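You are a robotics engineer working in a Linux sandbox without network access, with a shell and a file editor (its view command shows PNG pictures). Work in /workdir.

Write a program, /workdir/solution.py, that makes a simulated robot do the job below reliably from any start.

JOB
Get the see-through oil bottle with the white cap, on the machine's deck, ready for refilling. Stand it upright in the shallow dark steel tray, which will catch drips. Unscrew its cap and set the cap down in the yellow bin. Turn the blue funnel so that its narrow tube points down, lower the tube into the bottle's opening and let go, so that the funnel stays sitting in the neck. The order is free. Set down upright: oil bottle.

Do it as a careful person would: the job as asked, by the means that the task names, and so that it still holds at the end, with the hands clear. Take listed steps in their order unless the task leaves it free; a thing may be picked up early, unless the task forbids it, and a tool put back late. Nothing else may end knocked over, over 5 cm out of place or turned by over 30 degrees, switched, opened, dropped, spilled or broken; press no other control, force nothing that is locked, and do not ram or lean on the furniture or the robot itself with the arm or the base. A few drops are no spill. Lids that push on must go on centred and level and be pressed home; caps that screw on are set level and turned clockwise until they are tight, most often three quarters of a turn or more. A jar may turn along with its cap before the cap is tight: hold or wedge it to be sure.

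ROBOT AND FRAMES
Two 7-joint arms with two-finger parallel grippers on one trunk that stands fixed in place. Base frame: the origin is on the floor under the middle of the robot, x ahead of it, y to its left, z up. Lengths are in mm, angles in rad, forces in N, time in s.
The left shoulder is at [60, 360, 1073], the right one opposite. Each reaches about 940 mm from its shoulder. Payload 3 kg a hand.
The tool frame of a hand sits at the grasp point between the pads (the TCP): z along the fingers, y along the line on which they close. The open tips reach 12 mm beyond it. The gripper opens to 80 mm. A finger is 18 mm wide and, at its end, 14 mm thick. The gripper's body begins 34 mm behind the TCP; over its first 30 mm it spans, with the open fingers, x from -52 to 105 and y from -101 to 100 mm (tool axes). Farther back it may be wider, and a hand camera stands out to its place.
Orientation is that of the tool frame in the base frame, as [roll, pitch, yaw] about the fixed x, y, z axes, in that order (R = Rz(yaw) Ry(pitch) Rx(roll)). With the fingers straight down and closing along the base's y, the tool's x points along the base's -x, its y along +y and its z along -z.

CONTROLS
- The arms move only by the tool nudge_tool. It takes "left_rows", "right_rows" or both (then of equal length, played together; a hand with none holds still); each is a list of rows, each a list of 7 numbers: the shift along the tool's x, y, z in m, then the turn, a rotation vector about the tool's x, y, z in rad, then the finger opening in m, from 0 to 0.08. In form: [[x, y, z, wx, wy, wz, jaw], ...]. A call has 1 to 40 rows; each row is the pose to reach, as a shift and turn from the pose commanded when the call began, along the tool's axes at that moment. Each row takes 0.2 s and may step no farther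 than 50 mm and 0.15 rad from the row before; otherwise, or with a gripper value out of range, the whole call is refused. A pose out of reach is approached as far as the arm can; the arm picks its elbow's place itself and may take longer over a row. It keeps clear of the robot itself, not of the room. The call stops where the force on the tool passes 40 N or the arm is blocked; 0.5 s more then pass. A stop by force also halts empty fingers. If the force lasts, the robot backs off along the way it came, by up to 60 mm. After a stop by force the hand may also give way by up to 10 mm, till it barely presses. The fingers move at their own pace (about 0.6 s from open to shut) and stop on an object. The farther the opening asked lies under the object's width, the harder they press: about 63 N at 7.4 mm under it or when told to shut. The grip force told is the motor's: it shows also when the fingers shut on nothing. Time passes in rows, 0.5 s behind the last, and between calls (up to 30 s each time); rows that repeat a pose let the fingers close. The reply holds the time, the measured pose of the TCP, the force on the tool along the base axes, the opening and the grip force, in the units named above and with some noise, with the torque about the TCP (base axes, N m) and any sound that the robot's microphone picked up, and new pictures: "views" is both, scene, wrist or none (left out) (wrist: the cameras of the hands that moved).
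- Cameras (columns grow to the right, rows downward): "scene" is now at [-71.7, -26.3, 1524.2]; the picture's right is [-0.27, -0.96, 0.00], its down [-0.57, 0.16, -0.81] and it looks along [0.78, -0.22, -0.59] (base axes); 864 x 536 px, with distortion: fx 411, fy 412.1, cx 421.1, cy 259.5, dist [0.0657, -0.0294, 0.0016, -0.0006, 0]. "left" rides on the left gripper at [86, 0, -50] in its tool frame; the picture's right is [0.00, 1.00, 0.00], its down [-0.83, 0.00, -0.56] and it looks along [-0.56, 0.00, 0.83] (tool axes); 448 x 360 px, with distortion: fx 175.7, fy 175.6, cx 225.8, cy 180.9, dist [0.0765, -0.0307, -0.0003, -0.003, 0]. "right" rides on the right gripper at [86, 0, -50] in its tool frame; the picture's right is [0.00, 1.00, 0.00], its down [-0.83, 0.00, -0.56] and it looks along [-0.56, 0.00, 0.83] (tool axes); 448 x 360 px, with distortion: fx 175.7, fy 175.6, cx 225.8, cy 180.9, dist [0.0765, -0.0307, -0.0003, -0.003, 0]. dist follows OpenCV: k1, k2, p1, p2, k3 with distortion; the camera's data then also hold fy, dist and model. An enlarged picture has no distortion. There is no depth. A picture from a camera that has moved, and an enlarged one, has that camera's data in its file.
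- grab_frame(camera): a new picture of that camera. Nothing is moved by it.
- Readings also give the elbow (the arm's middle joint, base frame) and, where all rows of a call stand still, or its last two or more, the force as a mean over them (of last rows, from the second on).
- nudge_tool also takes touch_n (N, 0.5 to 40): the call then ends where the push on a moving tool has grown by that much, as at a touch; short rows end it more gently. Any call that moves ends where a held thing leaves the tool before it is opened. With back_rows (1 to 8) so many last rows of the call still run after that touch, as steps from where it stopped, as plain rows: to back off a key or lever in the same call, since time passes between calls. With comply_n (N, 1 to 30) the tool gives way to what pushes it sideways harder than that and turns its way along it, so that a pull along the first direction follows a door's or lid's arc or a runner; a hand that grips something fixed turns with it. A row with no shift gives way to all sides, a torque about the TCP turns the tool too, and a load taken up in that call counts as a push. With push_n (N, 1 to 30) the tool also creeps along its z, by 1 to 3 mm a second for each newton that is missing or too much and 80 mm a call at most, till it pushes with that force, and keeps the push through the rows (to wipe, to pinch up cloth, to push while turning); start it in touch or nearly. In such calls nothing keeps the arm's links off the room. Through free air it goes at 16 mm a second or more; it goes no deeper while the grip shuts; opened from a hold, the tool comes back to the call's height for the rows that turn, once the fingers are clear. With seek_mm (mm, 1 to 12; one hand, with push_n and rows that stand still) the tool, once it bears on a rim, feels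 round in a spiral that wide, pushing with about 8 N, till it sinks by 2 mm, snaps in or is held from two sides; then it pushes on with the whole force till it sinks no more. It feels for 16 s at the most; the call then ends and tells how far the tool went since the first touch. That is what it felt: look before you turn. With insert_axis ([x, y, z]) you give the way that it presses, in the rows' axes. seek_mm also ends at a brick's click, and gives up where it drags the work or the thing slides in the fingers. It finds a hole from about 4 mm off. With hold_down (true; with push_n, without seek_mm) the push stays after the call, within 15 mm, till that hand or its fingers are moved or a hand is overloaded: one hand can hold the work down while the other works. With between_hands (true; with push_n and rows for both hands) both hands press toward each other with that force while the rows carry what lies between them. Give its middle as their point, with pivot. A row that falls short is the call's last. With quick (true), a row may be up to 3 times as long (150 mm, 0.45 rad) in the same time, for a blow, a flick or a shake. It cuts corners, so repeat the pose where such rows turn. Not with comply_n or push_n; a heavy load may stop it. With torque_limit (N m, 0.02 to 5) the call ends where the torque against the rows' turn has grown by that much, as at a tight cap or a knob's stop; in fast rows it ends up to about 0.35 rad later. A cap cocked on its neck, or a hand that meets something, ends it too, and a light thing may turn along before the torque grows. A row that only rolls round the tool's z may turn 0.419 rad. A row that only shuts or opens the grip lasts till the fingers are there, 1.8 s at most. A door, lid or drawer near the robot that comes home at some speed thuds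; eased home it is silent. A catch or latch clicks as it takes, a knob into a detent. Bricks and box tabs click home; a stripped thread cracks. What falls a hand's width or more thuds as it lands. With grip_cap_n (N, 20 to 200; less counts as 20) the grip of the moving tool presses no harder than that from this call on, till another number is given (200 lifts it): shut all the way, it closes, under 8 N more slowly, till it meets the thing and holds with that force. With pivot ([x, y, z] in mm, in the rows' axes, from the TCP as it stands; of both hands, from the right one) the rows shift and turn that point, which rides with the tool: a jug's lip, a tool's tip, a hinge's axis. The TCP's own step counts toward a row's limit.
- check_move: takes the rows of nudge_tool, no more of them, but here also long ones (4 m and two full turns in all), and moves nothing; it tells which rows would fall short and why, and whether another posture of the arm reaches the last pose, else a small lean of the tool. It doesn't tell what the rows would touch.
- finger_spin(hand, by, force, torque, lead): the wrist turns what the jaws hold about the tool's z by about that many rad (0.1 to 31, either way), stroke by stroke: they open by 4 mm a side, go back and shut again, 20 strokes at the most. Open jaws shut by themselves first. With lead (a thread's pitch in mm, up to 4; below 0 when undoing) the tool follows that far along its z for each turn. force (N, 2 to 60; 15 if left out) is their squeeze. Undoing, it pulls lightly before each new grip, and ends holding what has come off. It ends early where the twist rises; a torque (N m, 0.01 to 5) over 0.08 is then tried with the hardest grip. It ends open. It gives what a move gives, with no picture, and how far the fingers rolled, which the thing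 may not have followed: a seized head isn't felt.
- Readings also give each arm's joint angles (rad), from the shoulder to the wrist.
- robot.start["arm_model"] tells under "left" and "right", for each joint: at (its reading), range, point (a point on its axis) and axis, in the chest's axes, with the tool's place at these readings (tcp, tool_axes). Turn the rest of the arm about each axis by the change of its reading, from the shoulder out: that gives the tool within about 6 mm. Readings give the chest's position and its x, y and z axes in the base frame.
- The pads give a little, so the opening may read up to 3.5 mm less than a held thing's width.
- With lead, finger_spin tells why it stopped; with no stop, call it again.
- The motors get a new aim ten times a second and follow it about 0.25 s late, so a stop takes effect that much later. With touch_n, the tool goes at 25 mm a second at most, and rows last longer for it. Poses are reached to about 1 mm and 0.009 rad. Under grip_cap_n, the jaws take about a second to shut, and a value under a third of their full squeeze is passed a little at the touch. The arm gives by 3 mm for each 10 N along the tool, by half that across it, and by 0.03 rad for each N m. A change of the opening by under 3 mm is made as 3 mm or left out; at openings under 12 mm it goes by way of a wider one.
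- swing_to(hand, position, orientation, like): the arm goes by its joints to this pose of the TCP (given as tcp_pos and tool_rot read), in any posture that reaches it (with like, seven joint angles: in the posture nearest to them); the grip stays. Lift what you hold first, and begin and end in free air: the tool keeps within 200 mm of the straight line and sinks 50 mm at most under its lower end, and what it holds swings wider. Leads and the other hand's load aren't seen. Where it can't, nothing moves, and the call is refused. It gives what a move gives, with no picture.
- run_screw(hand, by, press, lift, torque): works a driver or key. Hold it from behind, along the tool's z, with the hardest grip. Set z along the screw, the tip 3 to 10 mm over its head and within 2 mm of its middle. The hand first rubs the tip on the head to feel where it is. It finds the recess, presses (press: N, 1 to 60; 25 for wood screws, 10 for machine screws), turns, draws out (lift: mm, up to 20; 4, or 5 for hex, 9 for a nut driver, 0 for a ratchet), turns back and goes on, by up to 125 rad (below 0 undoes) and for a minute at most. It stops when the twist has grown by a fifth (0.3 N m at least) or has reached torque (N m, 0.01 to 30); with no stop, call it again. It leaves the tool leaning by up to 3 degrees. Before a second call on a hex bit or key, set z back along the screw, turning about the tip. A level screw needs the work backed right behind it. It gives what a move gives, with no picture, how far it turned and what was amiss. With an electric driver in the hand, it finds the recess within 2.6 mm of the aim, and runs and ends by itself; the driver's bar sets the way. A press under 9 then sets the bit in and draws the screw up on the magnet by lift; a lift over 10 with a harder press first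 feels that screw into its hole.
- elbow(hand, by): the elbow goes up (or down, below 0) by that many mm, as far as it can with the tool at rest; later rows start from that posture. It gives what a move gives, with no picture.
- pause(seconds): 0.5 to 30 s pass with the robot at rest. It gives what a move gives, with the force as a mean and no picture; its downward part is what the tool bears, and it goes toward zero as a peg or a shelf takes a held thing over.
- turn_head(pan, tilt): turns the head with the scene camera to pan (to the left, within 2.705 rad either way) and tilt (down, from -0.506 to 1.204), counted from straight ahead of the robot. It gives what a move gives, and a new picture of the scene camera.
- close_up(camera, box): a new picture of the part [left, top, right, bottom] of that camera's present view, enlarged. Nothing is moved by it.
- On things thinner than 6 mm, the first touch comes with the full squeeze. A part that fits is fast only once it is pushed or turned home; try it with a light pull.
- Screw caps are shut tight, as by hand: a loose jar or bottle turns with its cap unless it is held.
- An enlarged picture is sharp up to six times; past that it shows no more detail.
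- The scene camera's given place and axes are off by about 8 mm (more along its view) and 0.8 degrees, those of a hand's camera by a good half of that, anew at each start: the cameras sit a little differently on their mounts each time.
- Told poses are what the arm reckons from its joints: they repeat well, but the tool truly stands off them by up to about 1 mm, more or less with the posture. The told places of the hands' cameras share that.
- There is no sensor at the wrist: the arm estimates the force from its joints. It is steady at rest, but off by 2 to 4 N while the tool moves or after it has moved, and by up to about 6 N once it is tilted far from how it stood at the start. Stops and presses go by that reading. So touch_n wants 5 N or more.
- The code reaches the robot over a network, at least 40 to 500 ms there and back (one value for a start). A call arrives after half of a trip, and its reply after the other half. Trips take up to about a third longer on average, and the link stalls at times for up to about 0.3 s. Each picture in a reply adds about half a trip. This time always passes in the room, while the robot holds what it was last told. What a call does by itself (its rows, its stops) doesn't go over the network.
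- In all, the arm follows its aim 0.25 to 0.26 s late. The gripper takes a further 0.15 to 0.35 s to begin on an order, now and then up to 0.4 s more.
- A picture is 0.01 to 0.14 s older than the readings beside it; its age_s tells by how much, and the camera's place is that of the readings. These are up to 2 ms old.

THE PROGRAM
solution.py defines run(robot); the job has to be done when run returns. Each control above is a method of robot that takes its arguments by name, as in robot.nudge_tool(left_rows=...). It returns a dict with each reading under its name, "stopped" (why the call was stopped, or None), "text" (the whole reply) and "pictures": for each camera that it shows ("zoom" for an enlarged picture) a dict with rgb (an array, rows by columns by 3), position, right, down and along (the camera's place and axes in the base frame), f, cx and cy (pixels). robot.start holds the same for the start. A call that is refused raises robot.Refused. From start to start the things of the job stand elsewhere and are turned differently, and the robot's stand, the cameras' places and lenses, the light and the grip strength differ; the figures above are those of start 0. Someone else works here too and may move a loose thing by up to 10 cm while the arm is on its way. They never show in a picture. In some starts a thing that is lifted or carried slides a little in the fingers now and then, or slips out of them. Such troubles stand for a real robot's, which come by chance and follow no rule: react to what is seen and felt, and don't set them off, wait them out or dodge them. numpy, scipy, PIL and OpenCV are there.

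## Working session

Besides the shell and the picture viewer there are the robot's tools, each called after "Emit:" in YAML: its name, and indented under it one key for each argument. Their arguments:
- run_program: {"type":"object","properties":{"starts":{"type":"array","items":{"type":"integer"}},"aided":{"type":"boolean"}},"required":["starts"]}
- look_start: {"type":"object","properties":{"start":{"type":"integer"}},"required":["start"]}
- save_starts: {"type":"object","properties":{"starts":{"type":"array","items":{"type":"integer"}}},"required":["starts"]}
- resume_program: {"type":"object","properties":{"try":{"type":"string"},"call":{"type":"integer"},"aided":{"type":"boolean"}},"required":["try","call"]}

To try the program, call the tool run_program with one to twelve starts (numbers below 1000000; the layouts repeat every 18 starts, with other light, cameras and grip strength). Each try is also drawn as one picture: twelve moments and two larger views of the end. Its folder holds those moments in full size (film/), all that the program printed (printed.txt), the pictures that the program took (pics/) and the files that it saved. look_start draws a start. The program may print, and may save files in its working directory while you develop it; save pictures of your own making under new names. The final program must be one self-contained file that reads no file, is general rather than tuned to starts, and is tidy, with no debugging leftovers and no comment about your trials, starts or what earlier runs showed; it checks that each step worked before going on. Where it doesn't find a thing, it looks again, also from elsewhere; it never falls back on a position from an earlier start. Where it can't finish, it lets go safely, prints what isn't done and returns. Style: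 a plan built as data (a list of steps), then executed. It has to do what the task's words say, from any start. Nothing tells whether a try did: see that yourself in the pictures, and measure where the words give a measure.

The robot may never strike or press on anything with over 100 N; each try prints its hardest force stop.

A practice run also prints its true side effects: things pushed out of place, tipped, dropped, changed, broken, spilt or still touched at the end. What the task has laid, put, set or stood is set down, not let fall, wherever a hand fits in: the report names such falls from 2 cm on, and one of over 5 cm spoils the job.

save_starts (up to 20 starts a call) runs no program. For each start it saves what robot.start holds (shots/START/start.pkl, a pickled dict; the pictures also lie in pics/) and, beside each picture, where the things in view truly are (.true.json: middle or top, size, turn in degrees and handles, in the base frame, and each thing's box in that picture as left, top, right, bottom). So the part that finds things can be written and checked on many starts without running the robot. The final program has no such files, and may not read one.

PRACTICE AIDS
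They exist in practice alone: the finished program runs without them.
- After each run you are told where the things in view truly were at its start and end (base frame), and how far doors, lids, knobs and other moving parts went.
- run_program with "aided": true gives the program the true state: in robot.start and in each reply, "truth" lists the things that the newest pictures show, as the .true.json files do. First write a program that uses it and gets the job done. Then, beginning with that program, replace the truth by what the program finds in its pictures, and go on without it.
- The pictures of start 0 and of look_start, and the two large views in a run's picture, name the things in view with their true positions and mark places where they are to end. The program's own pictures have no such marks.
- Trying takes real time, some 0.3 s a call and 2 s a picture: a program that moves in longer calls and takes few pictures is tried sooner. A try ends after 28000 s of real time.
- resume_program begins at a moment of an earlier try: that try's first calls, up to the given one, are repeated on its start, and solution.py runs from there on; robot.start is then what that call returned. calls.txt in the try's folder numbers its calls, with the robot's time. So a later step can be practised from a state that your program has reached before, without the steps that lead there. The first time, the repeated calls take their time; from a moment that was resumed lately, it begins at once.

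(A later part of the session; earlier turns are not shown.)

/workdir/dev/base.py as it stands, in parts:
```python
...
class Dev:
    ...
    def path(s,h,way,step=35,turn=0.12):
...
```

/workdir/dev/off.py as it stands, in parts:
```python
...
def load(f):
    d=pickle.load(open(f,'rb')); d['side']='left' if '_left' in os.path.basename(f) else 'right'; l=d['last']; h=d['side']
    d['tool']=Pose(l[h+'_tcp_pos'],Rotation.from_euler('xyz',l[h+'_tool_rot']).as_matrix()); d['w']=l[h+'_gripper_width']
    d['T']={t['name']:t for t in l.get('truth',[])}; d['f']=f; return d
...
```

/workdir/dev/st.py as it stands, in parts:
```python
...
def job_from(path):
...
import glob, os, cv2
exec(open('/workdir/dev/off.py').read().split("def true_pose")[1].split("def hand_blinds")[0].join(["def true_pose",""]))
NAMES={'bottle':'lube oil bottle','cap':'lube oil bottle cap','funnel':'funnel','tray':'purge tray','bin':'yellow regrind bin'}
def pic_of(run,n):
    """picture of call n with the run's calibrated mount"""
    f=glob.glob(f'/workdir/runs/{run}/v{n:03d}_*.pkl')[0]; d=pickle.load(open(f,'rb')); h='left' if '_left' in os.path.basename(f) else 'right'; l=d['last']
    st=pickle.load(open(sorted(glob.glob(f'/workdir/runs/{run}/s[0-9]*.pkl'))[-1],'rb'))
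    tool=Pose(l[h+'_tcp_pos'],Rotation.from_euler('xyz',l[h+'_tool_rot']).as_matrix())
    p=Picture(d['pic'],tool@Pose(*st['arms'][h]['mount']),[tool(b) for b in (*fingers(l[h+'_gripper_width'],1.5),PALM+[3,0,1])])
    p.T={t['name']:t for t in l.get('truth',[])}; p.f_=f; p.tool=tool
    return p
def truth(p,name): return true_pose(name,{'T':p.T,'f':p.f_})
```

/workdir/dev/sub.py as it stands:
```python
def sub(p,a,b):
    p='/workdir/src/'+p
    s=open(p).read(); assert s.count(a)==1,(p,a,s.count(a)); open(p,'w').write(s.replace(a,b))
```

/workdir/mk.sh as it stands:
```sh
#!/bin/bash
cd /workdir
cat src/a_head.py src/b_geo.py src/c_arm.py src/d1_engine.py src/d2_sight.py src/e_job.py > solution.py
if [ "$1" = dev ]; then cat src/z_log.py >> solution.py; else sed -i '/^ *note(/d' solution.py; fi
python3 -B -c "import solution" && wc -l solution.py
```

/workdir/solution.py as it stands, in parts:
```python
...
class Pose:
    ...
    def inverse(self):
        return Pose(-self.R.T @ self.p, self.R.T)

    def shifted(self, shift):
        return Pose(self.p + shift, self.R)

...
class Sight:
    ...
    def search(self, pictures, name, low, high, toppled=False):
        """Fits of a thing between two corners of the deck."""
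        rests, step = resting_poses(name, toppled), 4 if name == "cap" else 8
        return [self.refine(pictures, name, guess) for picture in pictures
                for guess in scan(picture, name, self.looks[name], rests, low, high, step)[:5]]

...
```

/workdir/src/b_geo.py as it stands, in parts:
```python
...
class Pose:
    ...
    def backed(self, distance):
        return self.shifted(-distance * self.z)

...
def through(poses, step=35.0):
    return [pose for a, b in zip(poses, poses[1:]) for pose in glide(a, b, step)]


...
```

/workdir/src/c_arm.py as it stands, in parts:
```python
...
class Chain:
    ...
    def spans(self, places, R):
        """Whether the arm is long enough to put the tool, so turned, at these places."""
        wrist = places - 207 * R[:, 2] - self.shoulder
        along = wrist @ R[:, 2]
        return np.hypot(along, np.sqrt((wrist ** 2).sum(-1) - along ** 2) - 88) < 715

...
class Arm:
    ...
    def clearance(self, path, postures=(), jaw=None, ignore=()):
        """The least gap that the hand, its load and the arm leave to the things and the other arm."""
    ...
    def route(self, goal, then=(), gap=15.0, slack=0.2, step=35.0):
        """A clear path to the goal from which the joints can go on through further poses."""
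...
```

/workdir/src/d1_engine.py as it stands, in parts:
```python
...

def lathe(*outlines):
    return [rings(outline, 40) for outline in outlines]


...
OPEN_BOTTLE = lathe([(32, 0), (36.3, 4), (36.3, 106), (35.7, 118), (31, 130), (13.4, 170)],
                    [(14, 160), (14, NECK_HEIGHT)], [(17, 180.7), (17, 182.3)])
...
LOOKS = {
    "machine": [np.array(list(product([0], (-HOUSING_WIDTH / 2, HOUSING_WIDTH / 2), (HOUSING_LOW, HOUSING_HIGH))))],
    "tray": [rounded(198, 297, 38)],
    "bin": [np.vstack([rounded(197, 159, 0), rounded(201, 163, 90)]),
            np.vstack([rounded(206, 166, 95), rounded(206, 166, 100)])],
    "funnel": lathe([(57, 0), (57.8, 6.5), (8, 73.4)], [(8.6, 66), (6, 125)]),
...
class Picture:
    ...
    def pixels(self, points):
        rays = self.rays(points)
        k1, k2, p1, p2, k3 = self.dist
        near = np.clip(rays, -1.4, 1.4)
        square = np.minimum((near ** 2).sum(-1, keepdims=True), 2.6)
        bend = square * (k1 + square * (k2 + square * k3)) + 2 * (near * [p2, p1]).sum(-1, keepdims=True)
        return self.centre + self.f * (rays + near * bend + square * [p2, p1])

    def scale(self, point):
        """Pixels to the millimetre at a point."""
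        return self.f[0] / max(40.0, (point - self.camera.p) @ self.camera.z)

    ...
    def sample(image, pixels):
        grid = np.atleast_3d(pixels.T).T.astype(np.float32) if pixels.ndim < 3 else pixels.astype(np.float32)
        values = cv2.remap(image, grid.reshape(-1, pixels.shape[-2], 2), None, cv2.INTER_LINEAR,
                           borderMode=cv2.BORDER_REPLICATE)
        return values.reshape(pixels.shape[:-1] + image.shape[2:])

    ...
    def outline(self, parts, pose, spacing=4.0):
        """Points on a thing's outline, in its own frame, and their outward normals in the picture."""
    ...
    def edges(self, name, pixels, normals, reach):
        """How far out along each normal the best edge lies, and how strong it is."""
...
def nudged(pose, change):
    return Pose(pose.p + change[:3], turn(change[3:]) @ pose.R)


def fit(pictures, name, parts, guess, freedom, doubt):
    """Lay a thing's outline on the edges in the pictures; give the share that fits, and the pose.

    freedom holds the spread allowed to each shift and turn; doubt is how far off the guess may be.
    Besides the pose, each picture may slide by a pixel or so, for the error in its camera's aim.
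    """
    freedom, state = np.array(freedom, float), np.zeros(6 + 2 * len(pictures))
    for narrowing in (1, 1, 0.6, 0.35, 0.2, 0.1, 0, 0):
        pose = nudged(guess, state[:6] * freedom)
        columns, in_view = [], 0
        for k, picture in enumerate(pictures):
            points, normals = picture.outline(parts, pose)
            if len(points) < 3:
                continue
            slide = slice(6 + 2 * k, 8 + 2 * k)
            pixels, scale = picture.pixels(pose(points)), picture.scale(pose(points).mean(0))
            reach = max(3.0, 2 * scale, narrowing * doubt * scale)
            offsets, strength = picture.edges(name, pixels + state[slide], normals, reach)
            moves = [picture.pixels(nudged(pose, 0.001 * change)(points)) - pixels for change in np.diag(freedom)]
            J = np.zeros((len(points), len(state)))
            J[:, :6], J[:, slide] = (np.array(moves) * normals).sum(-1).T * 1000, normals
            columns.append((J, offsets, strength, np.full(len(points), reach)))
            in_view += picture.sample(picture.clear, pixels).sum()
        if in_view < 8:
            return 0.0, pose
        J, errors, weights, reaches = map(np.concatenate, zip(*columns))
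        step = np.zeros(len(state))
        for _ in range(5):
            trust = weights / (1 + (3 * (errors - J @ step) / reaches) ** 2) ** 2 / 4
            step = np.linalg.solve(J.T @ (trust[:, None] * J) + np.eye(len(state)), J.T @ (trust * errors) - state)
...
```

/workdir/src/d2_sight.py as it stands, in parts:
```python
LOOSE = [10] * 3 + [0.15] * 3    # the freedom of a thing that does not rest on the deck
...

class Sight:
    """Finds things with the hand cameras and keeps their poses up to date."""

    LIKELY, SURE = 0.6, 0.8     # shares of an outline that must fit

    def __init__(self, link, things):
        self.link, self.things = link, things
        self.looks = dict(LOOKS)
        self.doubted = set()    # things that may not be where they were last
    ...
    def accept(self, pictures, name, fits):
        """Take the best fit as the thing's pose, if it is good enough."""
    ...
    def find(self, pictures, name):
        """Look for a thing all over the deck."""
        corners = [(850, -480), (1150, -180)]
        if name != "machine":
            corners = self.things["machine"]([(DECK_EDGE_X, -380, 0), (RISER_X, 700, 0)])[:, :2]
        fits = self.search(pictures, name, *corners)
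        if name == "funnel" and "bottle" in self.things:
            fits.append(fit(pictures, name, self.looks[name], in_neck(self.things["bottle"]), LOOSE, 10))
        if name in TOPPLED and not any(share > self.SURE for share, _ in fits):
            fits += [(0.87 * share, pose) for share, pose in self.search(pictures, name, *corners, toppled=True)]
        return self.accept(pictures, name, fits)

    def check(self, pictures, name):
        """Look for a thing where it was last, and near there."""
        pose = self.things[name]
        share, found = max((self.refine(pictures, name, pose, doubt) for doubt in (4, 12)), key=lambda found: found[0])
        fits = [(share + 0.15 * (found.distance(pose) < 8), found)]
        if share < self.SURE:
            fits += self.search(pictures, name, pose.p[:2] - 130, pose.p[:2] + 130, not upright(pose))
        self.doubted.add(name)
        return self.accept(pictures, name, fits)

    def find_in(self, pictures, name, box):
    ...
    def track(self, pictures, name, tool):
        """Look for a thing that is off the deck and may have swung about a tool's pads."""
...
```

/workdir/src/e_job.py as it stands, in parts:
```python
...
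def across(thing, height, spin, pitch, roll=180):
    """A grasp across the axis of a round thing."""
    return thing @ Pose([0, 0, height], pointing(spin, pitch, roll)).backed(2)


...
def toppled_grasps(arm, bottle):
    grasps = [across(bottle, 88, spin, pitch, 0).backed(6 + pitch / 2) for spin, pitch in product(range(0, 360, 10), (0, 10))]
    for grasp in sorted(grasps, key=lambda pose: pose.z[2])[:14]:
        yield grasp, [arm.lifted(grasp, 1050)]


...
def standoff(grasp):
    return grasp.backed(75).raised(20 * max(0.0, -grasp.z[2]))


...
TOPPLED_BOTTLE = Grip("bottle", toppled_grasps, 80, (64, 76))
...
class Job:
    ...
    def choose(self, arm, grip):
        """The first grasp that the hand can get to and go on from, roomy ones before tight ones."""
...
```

```bash
cd /workdir; cat dev/vw.py; ls runs/030_start220/v1[5-9]*
```

```text
import sys,pickle,cv2,numpy as np,os
out,cols,*fs=sys.argv[1:]; cols=int(cols); ims=[]
for f in fs:
    im=pickle.load(open(f,'rb'))['pic']['rgb'][:,:,::-1].copy()
    im=cv2.resize(im,(448,360)) if im.shape[:2]!=(360,448) else im
    cv2.putText(im,os.path.basename(os.path.dirname(f))[:3]+' '+os.path.basename(f)[:-4],(3,12),0,0.42,(0,255,0),1); ims.append(im)
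while len(ims)%cols: ims.append(ims[0]*0)
cv2.imwrite(out,np.vstack([np.hstack(ims[k:k+cols]) for k in range(0,len(ims),cols)]))
runs/030_start220/v154_right.pkl
runs/030_start220/v156_left.pkl
runs/030_start220/v157_right.pkl
runs/030_start220/v171_right.pkl
runs/030_start220/v173_right.pkl
runs/030_start220/v175_left.pkl
runs/030_start220/v177_right.pkl
runs/030_start220/v180_right.pkl
runs/030_start220/v185_right.pkl
runs/030_start220/v187_left.pkl
runs/030_start220/v188_right.pkl
runs/030_start220/v191_left.pkl
runs/030_start220/v192_right.pkl
runs/030_start220/v198_right.pkl
```

```bash
cd /workdir; cat > /tmp/ov.py <<'E'
import sys; sys.path.insert(0,'/workdir/dev')
from st import *
run=sys.argv[1]; name=sys.argv[2]; ims=[]
for grp in sys.argv[3:]:
    ps=[pic_of(run,int(n)) for n in grp.split(',')]
    T=next(p for p in ps if NAMES[name] in p.T)
    g=truth(T,name)
    for p in ps:
        q,pose=fit([p],name,LOOKS[name],g,LOOSE,10)
        im=cv2.resize(pickle.load(open(p.f_,'rb'))['pic']['rgb'][:,:,::-1],None,fx=1.5,fy=1.5)
        pts,n=p.outline(LOOKS[name],pose); px=p.pixels(pose(pts))
        sc=p.scale(pose(pts).mean(0)); off,st=p.edges(name,px,n,max(3,2*sc)); seen=p.sample(p.clear,px)
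        for a,s,v in zip(px,st,seen):
            cv2.circle(im,tuple(int(x) for x in (a+0.5)*1.5),2,(128,128,128) if v<.5 else (0,255,0) if s>.4 else (0,255,255) if s>.15 else (0,0,255),-1)
        cv2.putText(im,f'{os.path.basename(p.f_)} q{q:.2f}',(5,20),0,.7,(0,255,0),2); ims.append(im)
while len(ims)%2: ims.append(ims[0]*0)
cv2.imwrite('/tmp/ov.png',np.vstack([np.hstack(ims[k:k+2]) for k in range(0,len(ims),2)]))
E
python3 /tmp/ov.py 030_start220 funnel 156,157 191,192
```

```text
(no output)
```

View /tmp/ov.png

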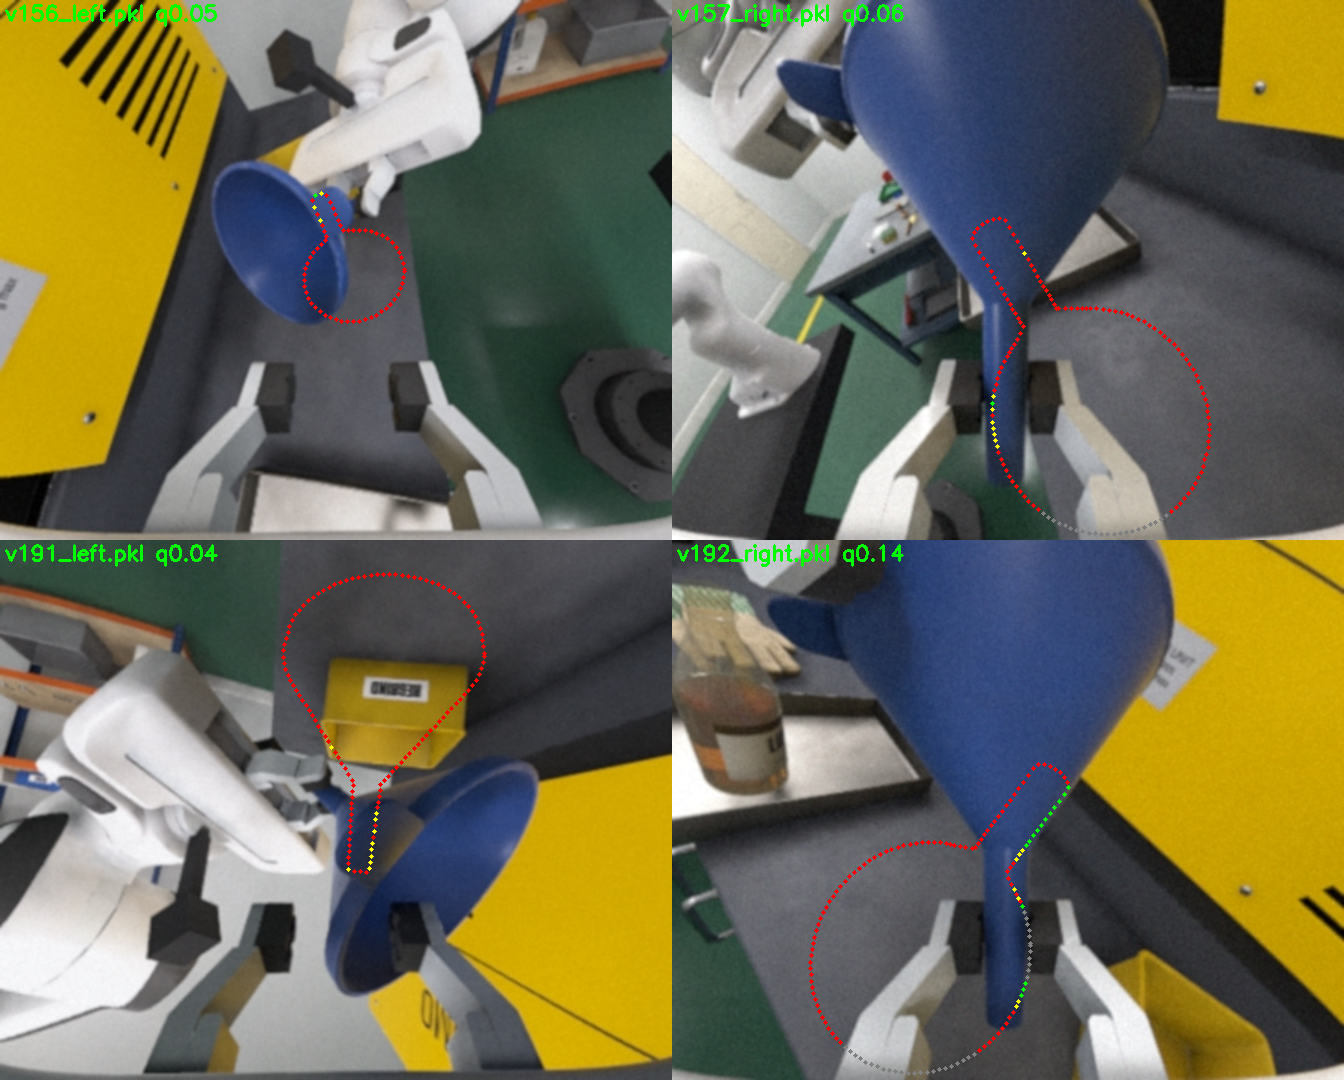

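```bash
cd /workdir; cat > /tmp/ov.py <<'E'
import sys; sys.path.insert(0,'/workdir/dev')
from st import *
run=sys.argv[1]; name=sys.argv[2]; ims=[]
for grp in sys.argv[3:]:
    ps=[pic_of(run,int(n)) for n in grp.split(',')]
    g=job_from(f'/workdir/runs/{run}/s{grp.split(",")[-1]}.pkl').things[name]
    Q,pose=fit(ps,name,LOOKS[name],g,LOOSE,10)
    for p in ps:
        q,_=fit([p],name,LOOKS[name],g,LOOSE,10)
        im=cv2.resize(pickle.load(open(p.f_,'rb'))['pic']['rgb'][:,:,::-1],None,fx=1.5,fy=1.5)
        pts,n=p.outline(LOOKS[name],pose); px=p.pixels(pose(pts))
        sc=p.scale(pose(pts).mean(0)); off,st=p.edges(name,px,n,max(3,2*sc)); seen=p.sample(p.clear,px)
        for a,s,v,o in zip(px,st,seen,off):
            cv2.circle(im,tuple(int(x) for x in (a+0.5)*1.5),2,(128,128,128) if v<.5 else (255,0,255) if abs(o)>max(3,2*sc)/2 else (0,255,0) if s>.4 else (0,255,255) if s>.15 else (0,0,255),-1)
        cv2.putText(im,f'{os.path.basename(p.f_)} q{q:.2f} both {Q:.2f}',(5,20),0,.7,(0,255,0),2); ims.append(im)
while len(ims)%2: ims.append(ims[0]*0)
cv2.imwrite('/tmp/ov.png',np.vstack([np.hstack(ims[k:k+2]) for k in range(0,len(ims),2)]))
E
python3 /tmp/ov.py 030_start220 funnel 156,157 191,192; grep "cal " runs/030_start220/log.txt
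```

```text
   cal 0.94 [-2.2 -0.4 -1.5]
   cal 0.96 [0.9 2.1 1.2]
```

View /tmp/ov.png

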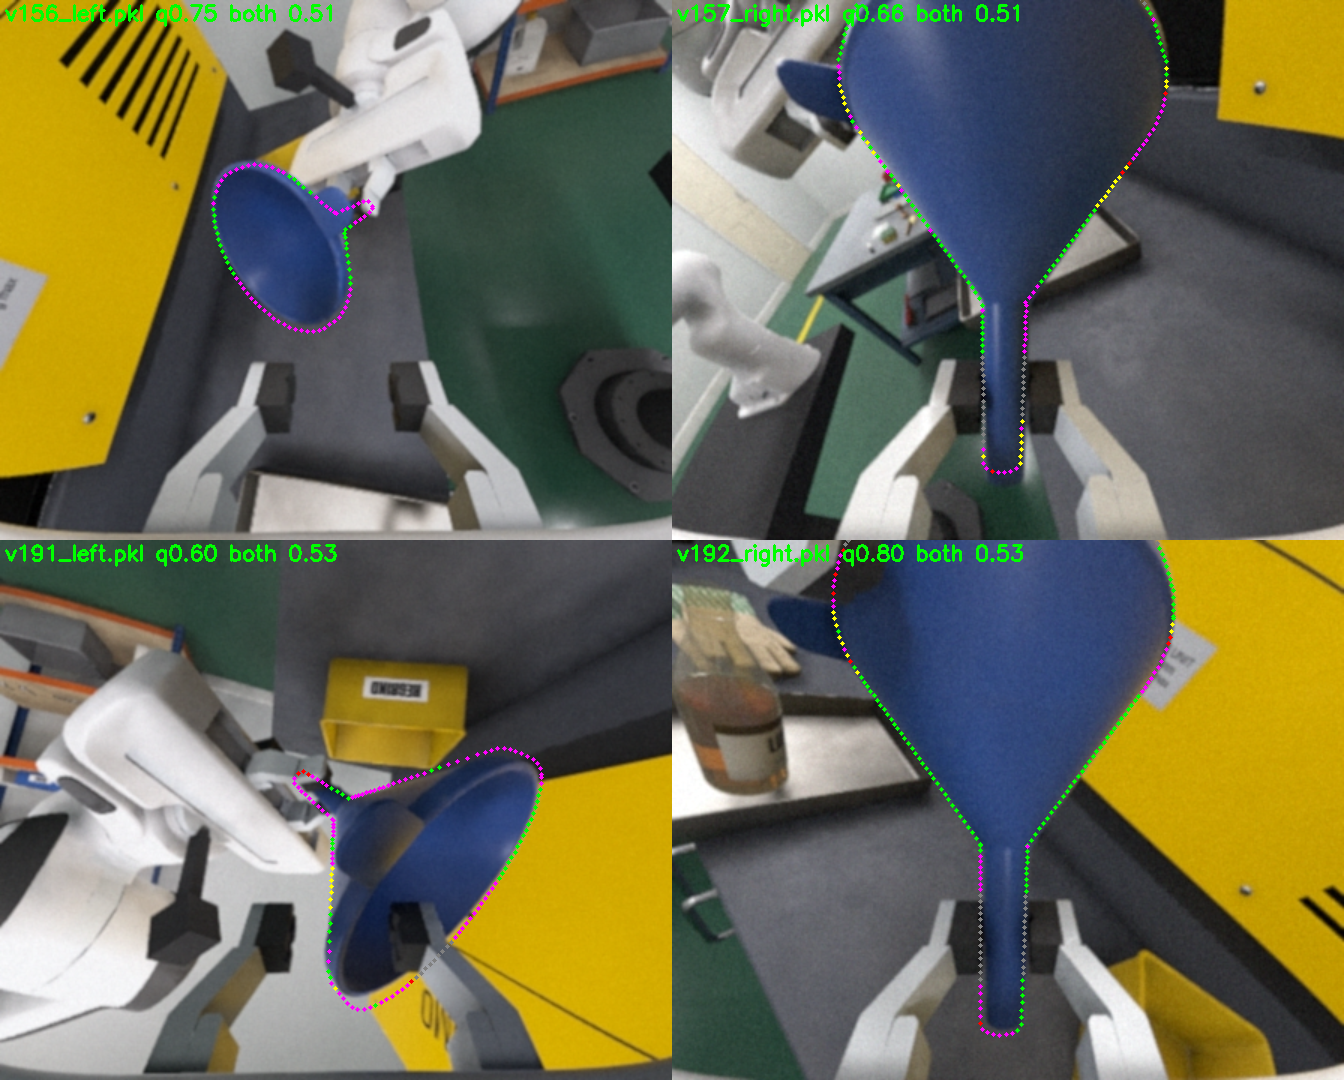

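```bash
cd /workdir; cp solution.py /tmp/sol_before.py; python3 - <<'E'
import sys; sys.path.insert(0,'dev')
from sub import sub
f='d1_engine.py'
sub(f,'''    Besides the pose, each picture may slide by a pixel or so, for the error in its camera's aim.
    """
    freedom, state = np.array(freedom, float), np.zeros(6 + 2 * len(pictures))
    for narrowing in (1, 1, 0.6, 0.35, 0.2, 0.1, 0, 0):
        pose = nudged(guess, state[:6] * freedom)
        columns, in_view = [], 0
        for k, picture in enumerate(pictures):
            points, normals = picture.outline(parts, pose)
            if len(points) < 3:
                continue
            slide = slice(6 + 2 * k, 8 + 2 * k)
''','''    As cameras never quite agree, each may also shift a little, and its picture slide by a pixel or so.
    """
    freedom, state = np.array(freedom, float), np.zeros(6 + 5 * len(pictures))
    play = CAMERA_PLAY if len(pictures) > 1 else 0.0
    for narrowing in (1, 1, 0.6, 0.35, 0.2, 0.1, 0, 0):
        columns, in_view = [], 0
        for k, picture in enumerate(pictures):
            shift, slide = np.split(np.arange(6, 11) + 5 * k, [3])
            pose = nudged(guess, state[:6] * freedom).shifted(state[shift] * play)
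            points, normals = picture.outline(parts, pose)
            if len(points) < 3:
                continue
''')
sub(f,'''            moves = [picture.pixels(nudged(pose, 0.001 * change)(points)) - pixels for change in np.diag(freedom)]
            J = np.zeros((len(points), len(state)))
            J[:, :6], J[:, slide] = (np.array(moves) * normals).sum(-1).T * 1000, normals
''','''            moves = [picture.pixels(nudged(pose, 0.001 * change)(points)) - pixels for change in np.eye(6)]
            slopes = (np.array(moves) * normals).sum(-1).T * 1000
            J = np.zeros((len(points), len(state)))
            J[:, :6], J[:, shift], J[:, slide] = slopes * freedom, slopes[:, :3] * play, normals
''')
sub(f,'''

def lathe(''','''CAMERA_PLAY = 1.3


def lathe(''')
E
./mk.sh dev; cat > /tmp/t2.py <<'E'
import sys,re; sys.path.insert(0,'/workdir/dev')
from st import *
import solution as S
rows=[]
for d in sorted(glob.glob('/workdir/runs/027_*')+glob.glob('/workdir/runs/029_*')+glob.glob('/workdir/runs/030_start22*')):
    run=os.path.basename(d)
    if '201' in run: continue
    L=open(d+'/log.txt').read().split('== seat the funnel')[-1]
    n0=int(re.search(r'(\d+) see funnel x1',L).group(1))
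    job=job_from(f'{d}/s{n0-1:03d}.pkl')
    p0=pic_of(run,n0); q,f0=fit([p0],'funnel',LOOKS['funnel'],job.things['funnel'],LOOSE,10); inh=p0.tool.inverse()@f0
    n=int(re.findall(r'(\d+) see bottle x2',L)[-1])
    ps=[pic_of(run,n-1),pic_of(run,n)]
    T={**ps[0].T,**ps[1].T}
    out=run+' '
    for play in (0,0.7,1.3,2):
        S.CAMERA_PLAY=play
        qf,f=fit(ps,'funnel',LOOKS['funnel'],ps[0].tool@inh,LOOSE,10)
        qb,b=max((fit(ps,'bottle',OPEN_BOTTLE,job.things['bottle'],[20,20,.7,0,0,0],dd) for dd in (4,12)),key=lambda x:x[0])
        ef=f([10,0,62.5])-T['funnel']['centre']; eb=b([0,0,99])-T['lube oil bottle']['centre']
        rows.append((play,qf,qb,np.linalg.norm((ef-eb)[:2])))
        out+=f' | {qf:.2f} {qb:.2f} {(ef-eb)[:2]}'
    print(out)
rows=np.array(rows)
for play in (0,0.7,1.3,2):
    r=rows[rows[:,0]==play]; print(play,r[:,1:].mean(0).round(3).tolist(),r[:,1:3].min(0).round(2).tolist(),r[:,3].max())
for grp in ((156,157),(191,192)):
    ps=[pic_of('030_start220',n) for n in grp]; g=job_from(f'/workdir/runs/030_start220/s{grp[1]}.pkl').things['funnel']
    for play in (0,0.7,1.3,2):
        S.CAMERA_PLAY=play; q,f=fit(ps,'funnel',LOOKS['funnel'],g,LOOSE,10); print(grp,play,round(q,2),f([10,0,62.5])-ps[1].T['funnel']['centre'])
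E
python3 /tmp/t2.py
```

```text
1487 solution.py
027_start200  | 0.83 0.75 [-4.3 -0.3] | 0.89 0.76 [-4.3 -0.1] | 0.88 0.78 [-4.6 -0.3] | 0.87 0.77 [-4.9 -0.4]
027_start202  | 0.65 0.69 [-0.9 -4.9] | 0.74 0.70 [-0.8 -5.3] | 0.74 0.69 [-0.8 -5. ] | 0.73 0.70 [-0.7 -3.9]
027_start203  | 0.83 0.70 [-2.4 -0.2] | 0.85 0.71 [-2.3 -0.7] | 0.85 0.72 [-2.1 -1. ] | 0.85 0.71 [-2.3 -0.3]
027_start204  | 0.83 0.67 [-1.2  1.8] | 0.83 0.67 [-1.6  1.6] | 0.83 0.68 [-3.1 -0.3] | 0.83 0.69 [-3.1 -0.4]
027_start205  | 0.88 0.74 [ 0.9 -7.2] | 0.89 0.73 [ 0.8 -6.8] | 0.89 0.73 [ 0.8 -6.9] | 0.90 0.73 [ 0.7 -7. ]
027_start206  | 0.88 0.69 [-2.3 -0.3] | 0.88 0.62 [-3.  -1.5] | 0.88 0.61 [-3.  -3.1] | 0.88 0.69 [-2.9 -1.5]
027_start207  | 0.87 0.72 [-1.5 -0.3] | 0.89 0.74 [-1.6 -0.5] | 0.87 0.73 [-2.  -0.9] | 0.87 0.76 [-2.2 -1.1]
027_start208  | 0.82 0.66 [-3.4 -2.9] | 0.82 0.65 [-3.3 -2.9] | 0.82 0.65 [-3.3 -3. ] | 0.83 0.69 [-3.1 -3.2]
027_start209  | 0.87 0.76 [-2.7  0.1] | 0.88 0.76 [-2.4  0.1] | 0.88 0.74 [-2.6  0.1] | 0.86 0.74 [-3.  -0.3]
027_start210  | 0.80 0.69 [-1.  -0.5] | 0.81 0.68 [-1.  -0.6] | 0.80 0.67 [-1.  -0.6] | 0.79 0.66 [-1.1 -0.7]
027_start211  | 0.85 0.71 [0.1 1.3] | 0.87 0.71 [0. 1.] | 0.85 0.73 [-0.1  0.7] | 0.84 0.74 [-0.2  0.4]
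029_start214  | 0.85 0.72 [-1.9 -1.9] | 0.85 0.72 [-1.8 -2. ] | 0.86 0.73 [-1.9 -2.1] | 0.85 0.72 [-1.9 -2.2]
029_start215  | 0.74 0.83 [-0.5 -0.8] | 0.74 0.82 [-0.6 -0.8] | 0.73 0.82 [-0.8 -1. ] | 0.72 0.85 [-1.1 -1.2]
029_start216  | 0.80 0.73 [ 0.1 -1.6] | 0.80 0.72 [ 0.1 -1.7] | 0.80 0.72 [ 0.1 -1.7] | 0.80 0.70 [-0.1 -1.5]
029_start217  | 0.84 0.79 [ 2.2 -0.6] | 0.85 0.79 [ 2.1 -0.7] | 0.86 0.78 [ 2.1 -0.9] | 0.86 0.78 [ 2.  -1.1]
030_start220  | 0.71 0.54 [ 0.8 -3.4] | 0.80 0.51 [-0.1 -0.5] | 0.83 0.53 [-0.6  0.2] | 0.85 0.55 [-0.8  0.1]
030_start221  | 0.81 0.70 [-0.9  1.4] | 0.81 0.69 [-0.9  1.2] | 0.81 0.69 [-1.  1.] | 0.82 0.68 [-1.1  0.7]
0 [0.816, 0.711, 2.773] [0.65, 0.54] 7.2097117564791535
0.7 [0.835, 0.705, 2.627] [0.74, 0.51] 6.887657286311613
1.3 [0.835, 0.705, 2.804] [0.73, 0.53] 6.935729931119884
2 [0.833, 0.716, 2.753] [0.72, 0.55] 6.994227291324173
(156, 157) 0 0.54 [-1.7  4.1 -1.7]
(156, 157) 0.7 0.57 [-1.1  1.5  1. ]
(156, 157) 1.3 0.69 [-0.6  1.3  0. ]
(156, 157) 2 0.7 [-0.5  1.  -0.1]
(191, 192) 0 0.54 [-2.4  3.5  3.6]
(191, 192) 0.7 0.6 [-1.9  2.8  2.5]
(191, 192) 1.3 0.65 [-1.5  2.5  1.7]
(191, 192) 2 0.72 [-0.4  1.2  2. ]
```

```bash
cd /workdir; sed -i "s/ef=f(\[10,0,62.5\])-T\['funnel'\]\['centre'\];/ef=f([0,0,62.5])-T['funnel']['centre']+10*yawed(T['funnel']['yaw'])[:,0];/" /tmp/t2.py; python3 /tmp/t2.py | head -21; awk '/== seat the/{f=1} f' runs/030_start220/log.txt | grep see | cut -c1-150
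```

```text
027_start200  | 0.83 0.75 [-3.3 -0.6] | 0.89 0.76 [-3.3 -0.4] | 0.88 0.78 [-3.6 -0.6] | 0.87 0.77 [-3.6 -0.8]
027_start202  | 0.65 0.69 [-1.2 -4.9] | 0.74 0.70 [-1.3 -5.3] | 0.74 0.69 [-1.3 -4.9] | 0.73 0.70 [-1.  -3.9]
027_start203  | 0.83 0.70 [-2.4 -0.4] | 0.85 0.71 [-2.3 -0.3] | 0.85 0.72 [-2.1 -0.4] | 0.85 0.71 [-2.3 -0.3]
027_start204  | 0.83 0.67 [-0.3  0.9] | 0.83 0.67 [-0.7  0.7] | 0.83 0.68 [-2.2 -1.2] | 0.83 0.69 [-2.3 -1.3]
027_start205  | 0.88 0.74 [-1.1 -1.3] | 0.89 0.73 [-1.2 -1.3] | 0.89 0.73 [-1.2 -1.3] | 0.90 0.73 [-1.3 -1.4]
027_start206  | 0.88 0.69 [-2.3 -0.8] | 0.88 0.62 [-3. -2.] | 0.88 0.61 [-3.  -3.5] | 0.88 0.69 [-2.9 -1.9]
027_start207  | 0.87 0.72 [-1.5 -0.3] | 0.89 0.74 [-1.6 -0.4] | 0.87 0.73 [-2.1 -0.9] | 0.87 0.76 [-2.3 -1. ]
027_start208  | 0.82 0.66 [-3.6 -1.4] | 0.82 0.65 [-3.5 -1.5] | 0.82 0.65 [-3.5 -1.6] | 0.83 0.69 [-3.3 -1.9]
027_start209  | 0.87 0.76 [-1.5  0.5] | 0.88 0.76 [-1.5  0.4] | 0.88 0.74 [-1.7  0.3] | 0.86 0.74 [-2. -0.]
027_start210  | 0.80 0.69 [-1.  -0.5] | 0.81 0.68 [-1.  -0.7] | 0.80 0.67 [-1.  -0.8] | 0.79 0.66 [-1.1 -0.8]
027_start211  | 0.85 0.71 [0.1 1.3] | 0.87 0.71 [0.1 1.2] | 0.85 0.73 [-0.1  1.1] | 0.84 0.74 [-0.2  0.9]
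029_start214  | 0.85 0.72 [-1.7 -1.7] | 0.85 0.72 [-1.7 -1.7] | 0.86 0.73 [-1.7 -1.8] | 0.85 0.72 [-1.7 -1.9]
029_start215  | 0.74 0.83 [ 0.4 -0.8] | 0.74 0.82 [ 0.2 -0.8] | 0.73 0.82 [ 0.  -1.1] | 0.72 0.85 [-0.2 -1.2]
029_start216  | 0.80 0.73 [ 0.1 -1.5] | 0.80 0.72 [ 0.1 -1.6] | 0.80 0.72 [ 0.1 -1.6] | 0.80 0.70 [-0.1 -1.3]
029_start217  | 0.84 0.79 [ 1.4 -0.6] | 0.85 0.79 [ 1.4 -0.7] | 0.86 0.78 [ 1.3 -0.9] | 0.86 0.78 [ 1.3 -1.1]
030_start220  | 0.71 0.54 [ 0.8 -3.5] | 0.80 0.51 [-0.1 -0.6] | 0.83 0.53 [-0.6 -0.1] | 0.85 0.55 [-0.8 -0.1]
030_start221  | 0.81 0.70 [-0.9  1.1] | 0.81 0.69 [-0.9  1. ] | 0.81 0.69 [-1.   0.7] | 0.82 0.68 [-1.1  0.5]
0 [0.816, 0.711, 2.166] [0.65, 0.54] 5.03517557926052
0.7 [0.835, 0.705, 2.066] [0.74, 0.51] 5.459660725086696
1.3 [0.835, 0.705, 2.273] [0.73, 0.53] 5.127021121844336
2 [0.833, 0.716, 2.209] [0.72, 0.55] 3.986381645480917
   210 see funnel x1 ok q0.83/0.00 n1 [ 783.3 -112.4 1145.3] tilt 117.2 yaw -167 err [-0.6 -0.2 -0.5] dtilt -0.8
   214 see bottle x2 ok q0.72/0.30 n11 [743.8 128.2 864.3] tilt 0.2 yaw 20 err [0.7 0.4 0.3] dtilt 0.2
   214 see funnel x2 ok q0.83/0.00 n1 [ 741.3  127.1 1218.9] tilt 177.5 yaw 171 err [-0.6  1.1  0.7] dtilt 0.5
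   217 see bottle x2 ok q0.70/0.30 n11 [743.8 128.2 864.3] tilt 0.2 yaw 20 err [0.7 0.4 0.3] dtilt 0.2
   217 see funnel x2 ok q0.73/0.00 n5 [ 744.1  129.  1205.6] tilt 179.3 yaw -176 err [-1.2 -0.   1.1] dtilt -0.7
   228 see funnel x2 ok q0.73/0.00 n5 [ 739.8  129.  1135.1] tilt 178.3 yaw -163 err [-1.  -2.4  2.3] dtilt 0.3
```

```bash
cd /workdir; sed -i 's/^CAMERA_PLAY = 1.3/CAMERA_PLAY = 1.8       # how far a camera may stand off its known place/' src/d1_engine.py; ./mk.sh dev; cat > /tmp/ov2.py <<'E'
import sys; sys.path.insert(0,'/workdir/dev')
from st import *
ims=[]
for a in sys.argv[1:]:
    run,n=a.split(':'); n=int(n); name='bottle'
    ps=[pic_of(run,n-1),pic_of(run,n)]
    g=job_from(sorted(glob.glob(f'/workdir/runs/{run}/s[0-9]*.pkl'))[-1]).things[name]
    Q,pose=fit(ps,name,OPEN_BOTTLE,g,[20,20,.7,0,0,0],4)
    for p in ps:
        q,pp=fit([p],name,OPEN_BOTTLE,g,[20,20,.7,0,0,0],4)
        im=cv2.resize(pickle.load(open(p.f_,'rb'))['pic']['rgb'][:,:,::-1],None,fx=1.5,fy=1.5)
        pts,n=p.outline(OPEN_BOTTLE,pp); px=p.pixels(pp(pts))
        sc=p.scale(pp(pts).mean(0)); off,st=p.edges(name,px,n,max(3,2*sc)); seen=p.sample(p.clear,px)
        for a,s,v,o in zip(px,st,seen,off):
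            cv2.circle(im,tuple(int(x) for x in (a+0.5)*1.5),1,(128,128,128) if v<.5 else (255,0,255) if abs(o)>max(3,2*sc)/2 else (0,255,0) if s>.4 else (0,255,255) if s>.15 else (0,0,255),-1)
        cv2.putText(im,f'{os.path.basename(p.f_)} q{q:.2f} both {Q:.2f}',(5,20),0,.7,(0,255,0),2); ims.append(im)
cv2.imwrite('/tmp/ov.png',np.vstack([np.hstack(ims[k:k+2]) for k in range(0,len(ims),2)]))
E
n=$(grep "see bottle x2" runs/027_start208/log.txt | tail -1 | awk '{print $1}'); python3 /tmp/ov2.py 030_start220:217 027_start208:$n
```

```text
1487 solution.py
```

View /tmp/ov.png

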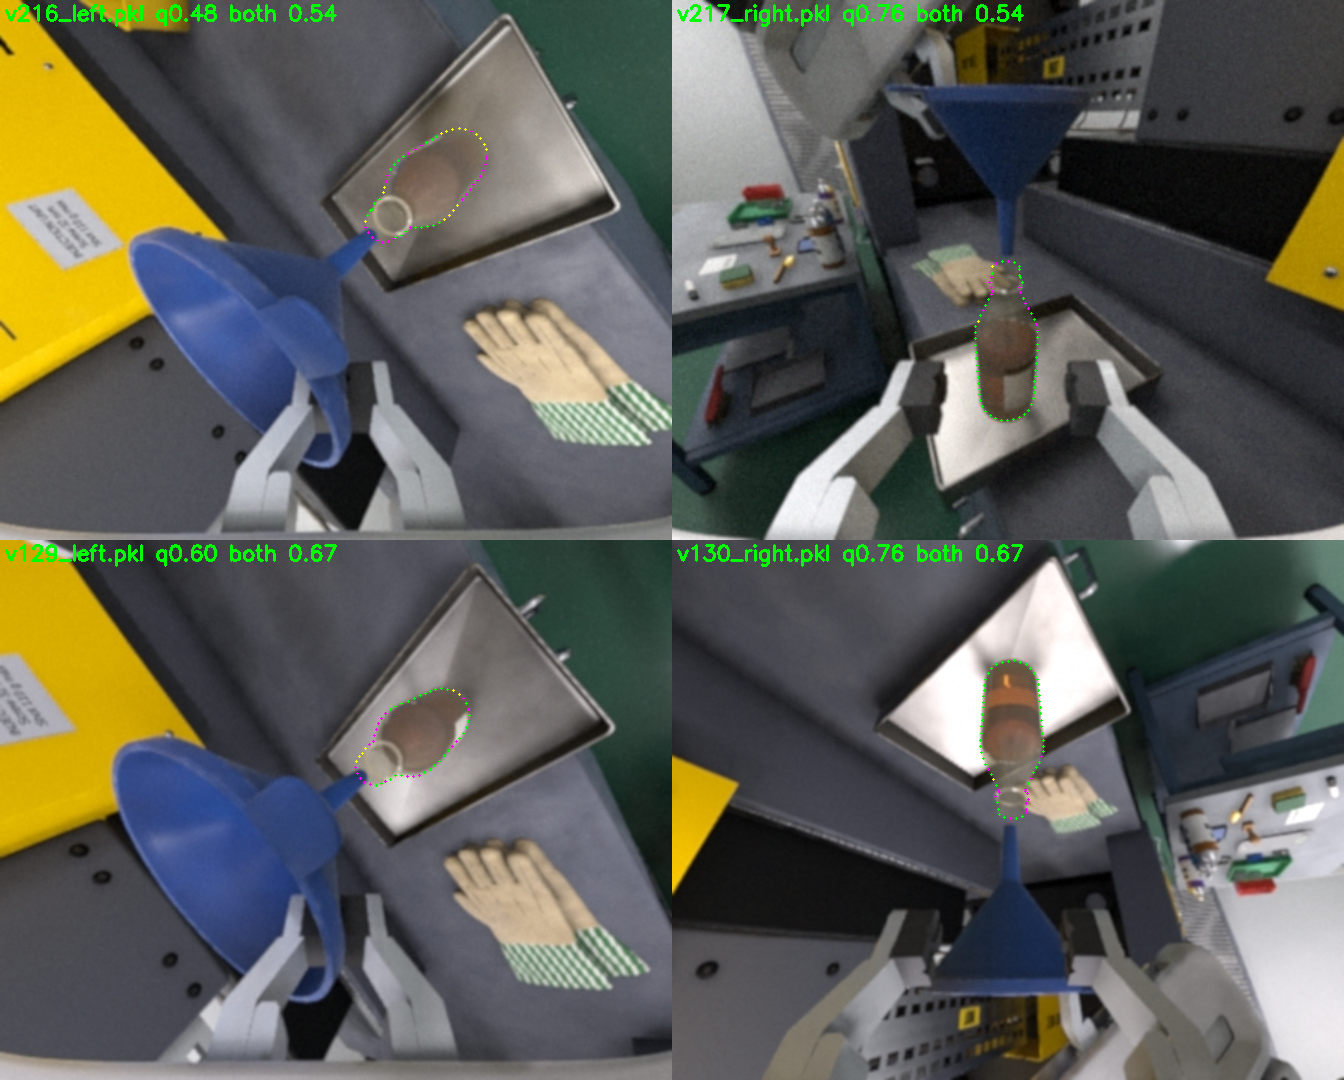

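```bash
cd /workdir; python3 - <<'E'
import sys; sys.path.insert(0,'dev')
from sub import sub
f='d2_sight.py'
sub(f,'''        """Look for a thing where it was last, and near there."""''','''        """Look for a thing where it was last, and near there: in all pictures at once, else in one of them."""''')
sub(f,'''        self.doubted.add(name)
        return self.accept(pictures, name, fits)
''','''        self.doubted.add(name)
        return self.accept(pictures, name, fits) or any(self.check(one, name) for one in singly(pictures))
''')
sub(f,'''                break
        return self.accept(pictures, name, fits)
''','''                break
        return self.accept(pictures, name, fits) or any(self.track(one, name, tool) for one in singly(pictures))
''')
sub(f,'''class Sight:''','''def singly(pictures):
    return [[picture] for picture in pictures if len(pictures) > 1]


class Sight:''')
sub('e_job.py','''    grasps = [across(bottle, 88, spin, pitch, 0).backed(6 + pitch / 2) for spin, pitch in product(range(0, 360, 10), (0, 10))]
    for grasp in sorted(grasps, key=lambda pose: pose.z[2])[:14]:
''','''    grasps = [across(bottle, 98, spin, 15, roll).backed(6) for spin, roll in product(range(0, 360, 10), (0, 180))]
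    for grasp in sorted(grasps, key=lambda pose: pose.z[2])[:14]:
''')
E
./mk.sh dev; cat > /tmp/t1.py <<'E'
import sys,time; sys.path.insert(0,'/workdir/dev')
from st import *
for r in ('028_start214','030_start219'):
  job=job_from(sorted(glob.glob(f'runs/{r}/s0*.pkl'))[-1])
  print(job.things['bottle'].p,job.things['bottle'].z)
  for a in job.arms:
    t=time.time(); c=job.choose(a,TOPPLED_BOTTLE); print(c and (c[0].p,c[0].z,c[0].x),time.time()-t)
E
python3 /tmp/t1.py; head -qn1 runs/030_*/log.txt; grep -n "PROVOKED" -A3 runs/030_start219/log.txt | cut -c1-100
```

```text
1491 solution.py
[ 725.6 -229.1  897.8] [-0.1 -1.  -0. ]
(array([ 713.9, -328.6,  903.9]), array([ 0.4,  0.2, -0.9]), array([ 0. , -1. , -0.3])) 0.20014190673828125
None 0.11223912239074707
[ 762.3 -333.1  894.7] [1. 0. 0.]
None 0.10491442680358887
None 0.1054685115814209
provoke ['bottle', 'r', '-130', '-300', '7', '-35', '90']
provoke ['bottle', 'r', '-130', '-280', '7', '-35', '0']
provoke ['bottle', 'r', '-150', '-280', '7', '35', '45']
provoke ['bottle', 'r', '-150', '-250', '7', '-35', '90']
48:PROVOKED DROP
49-30 r t126.9 n6 [831.1 -279.1 1092.0] F[1.3 -1.0 -1.2] w60.5/0.0 q[0.07 0.67 0.06 1.09 -0.06 1.22 
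50-      * lube oil bottle [858.0, -327.0, 896.0] 88.0 90
51-      * lube oil bottle cap [952.0, -325.0, 896.0] 88.0 90
```

```bash
cd /workdir; cat > /tmp/t1.py <<'E'
import sys,time; sys.path.insert(0,'/workdir/dev')
from st import *
job=job_from(sorted(glob.glob(f'runs/030_start219/s0*.pkl'))[-1])
arm=job.right; print({k:v.p for k,v in job.things.items()})
for g,on in TOPPLED_BOTTLE.grasps(arm,job.things['bottle']):
        way=through([standoff(g),g.backed(40),g],15)
        print(g.p,g.z,g.x,round(arm.clearance(way,jaw=80,ignore=['bottle']),1),arm.chain.spans(g.p,g.R),arm.chain.spans(standoff(g).p,g.R),arm.chain.spans(on[0].p,on[0].R), bool(arm.route(standoff(g),[g,*on],gap=6,slack=0.1)),bool(arm.route(standoff(g),[g],gap=6,slack=0.0)))
E
python3 /tmp/t1.py
```

```text
{'machine': array([ 961. , -380.1,  860. ]), 'tray': array([840. ,  85.3, 859.9]), 'bin': array([ 728.4, -507.5,  860.4]), 'funnel': array([ 762.8, -110.3,  859.8]), 'bottle': array([ 762.3, -333.1,  894.7])}
[ 862.3 -330.2  903. ] [-0.3  0.  -1. ] [ 1.   0.  -0.3] -10.3 False False False False False
[ 862.3 -330.2  903. ] [-0.3  0.  -1. ] [-1.  -0.   0.3] -2.5 False False False False False
[ 862.2 -328.9  902.9] [-0.2 -0.2 -1. ] [ 1.  -0.  -0.2] -8.5 False False False False False
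[ 862.2 -328.9  902.9] [-0.2 -0.2 -1. ] [-1.   0.   0.2] -1.8 False False False False False
[ 862.3 -331.6  902.9] [-0.3  0.2 -1. ] [ 1.   0.1 -0.2] -8.1 False False False False False
[ 862.3 -331.6  902.9] [-0.3  0.2 -1. ] [-1.  -0.1  0.2] -3.2 False False False False False
[ 862.2 -327.6  902.6] [-0.2 -0.3 -0.9] [ 1.  -0.1 -0.2] -5.5 False False False False False
[ 862.2 -327.6  902.6] [-0.2 -0.3 -0.9] [-1.   0.1  0.2] -1.1 False False False False False
[ 862.3 -332.9  902.5] [-0.3  0.3 -0.9] [ 1.   0.1 -0.2] -7.7 False False False False False
[ 862.3 -332.9  902.5] [-0.3  0.3 -0.9] [-1.  -0.1  0.2] -3.6 False False False False False
[ 862.2 -326.4  902. ] [-0.2 -0.5 -0.8] [ 1.  -0.1 -0.2] -5.0 False False False False False
[ 862.2 -326.4  902. ] [-0.2 -0.5 -0.8] [-1.   0.1  0.2] -0.5 False False False False False
[ 862.4 -334.1  901.9] [-0.3  0.5 -0.8] [ 1.   0.2 -0.2] -8.2 False False False False False
[ 862.4 -334.1  901.9] [-0.3  0.5 -0.8] [-1.  -0.2  0.2] -3.7 False False False False False
```

```bash
cd /workdir; python3 - <<'E'
import sys; sys.path.insert(0,'dev')
from sub import sub
sub('e_job.py','''    grasps = [across(bottle, 98, spin, 15, roll).backed(6) for spin, roll in product(range(0, 360, 10), (0, 180))]
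    for grasp in sorted(grasps, key=lambda pose: pose.z[2])[:14]:
''','''    grasps = [across(bottle, 98, spin, *tilt).backed(6)
              for spin, tilt in product(range(0, 360, 10), ((0, 0), (15, 0), (15, 180)))]
    for grasp in sorted(grasps, key=lambda pose: pose.z[2])[:21]:
''')
E
./mk.sh dev; : > dev/queue.txt
```

```text
1492 solution.py
```

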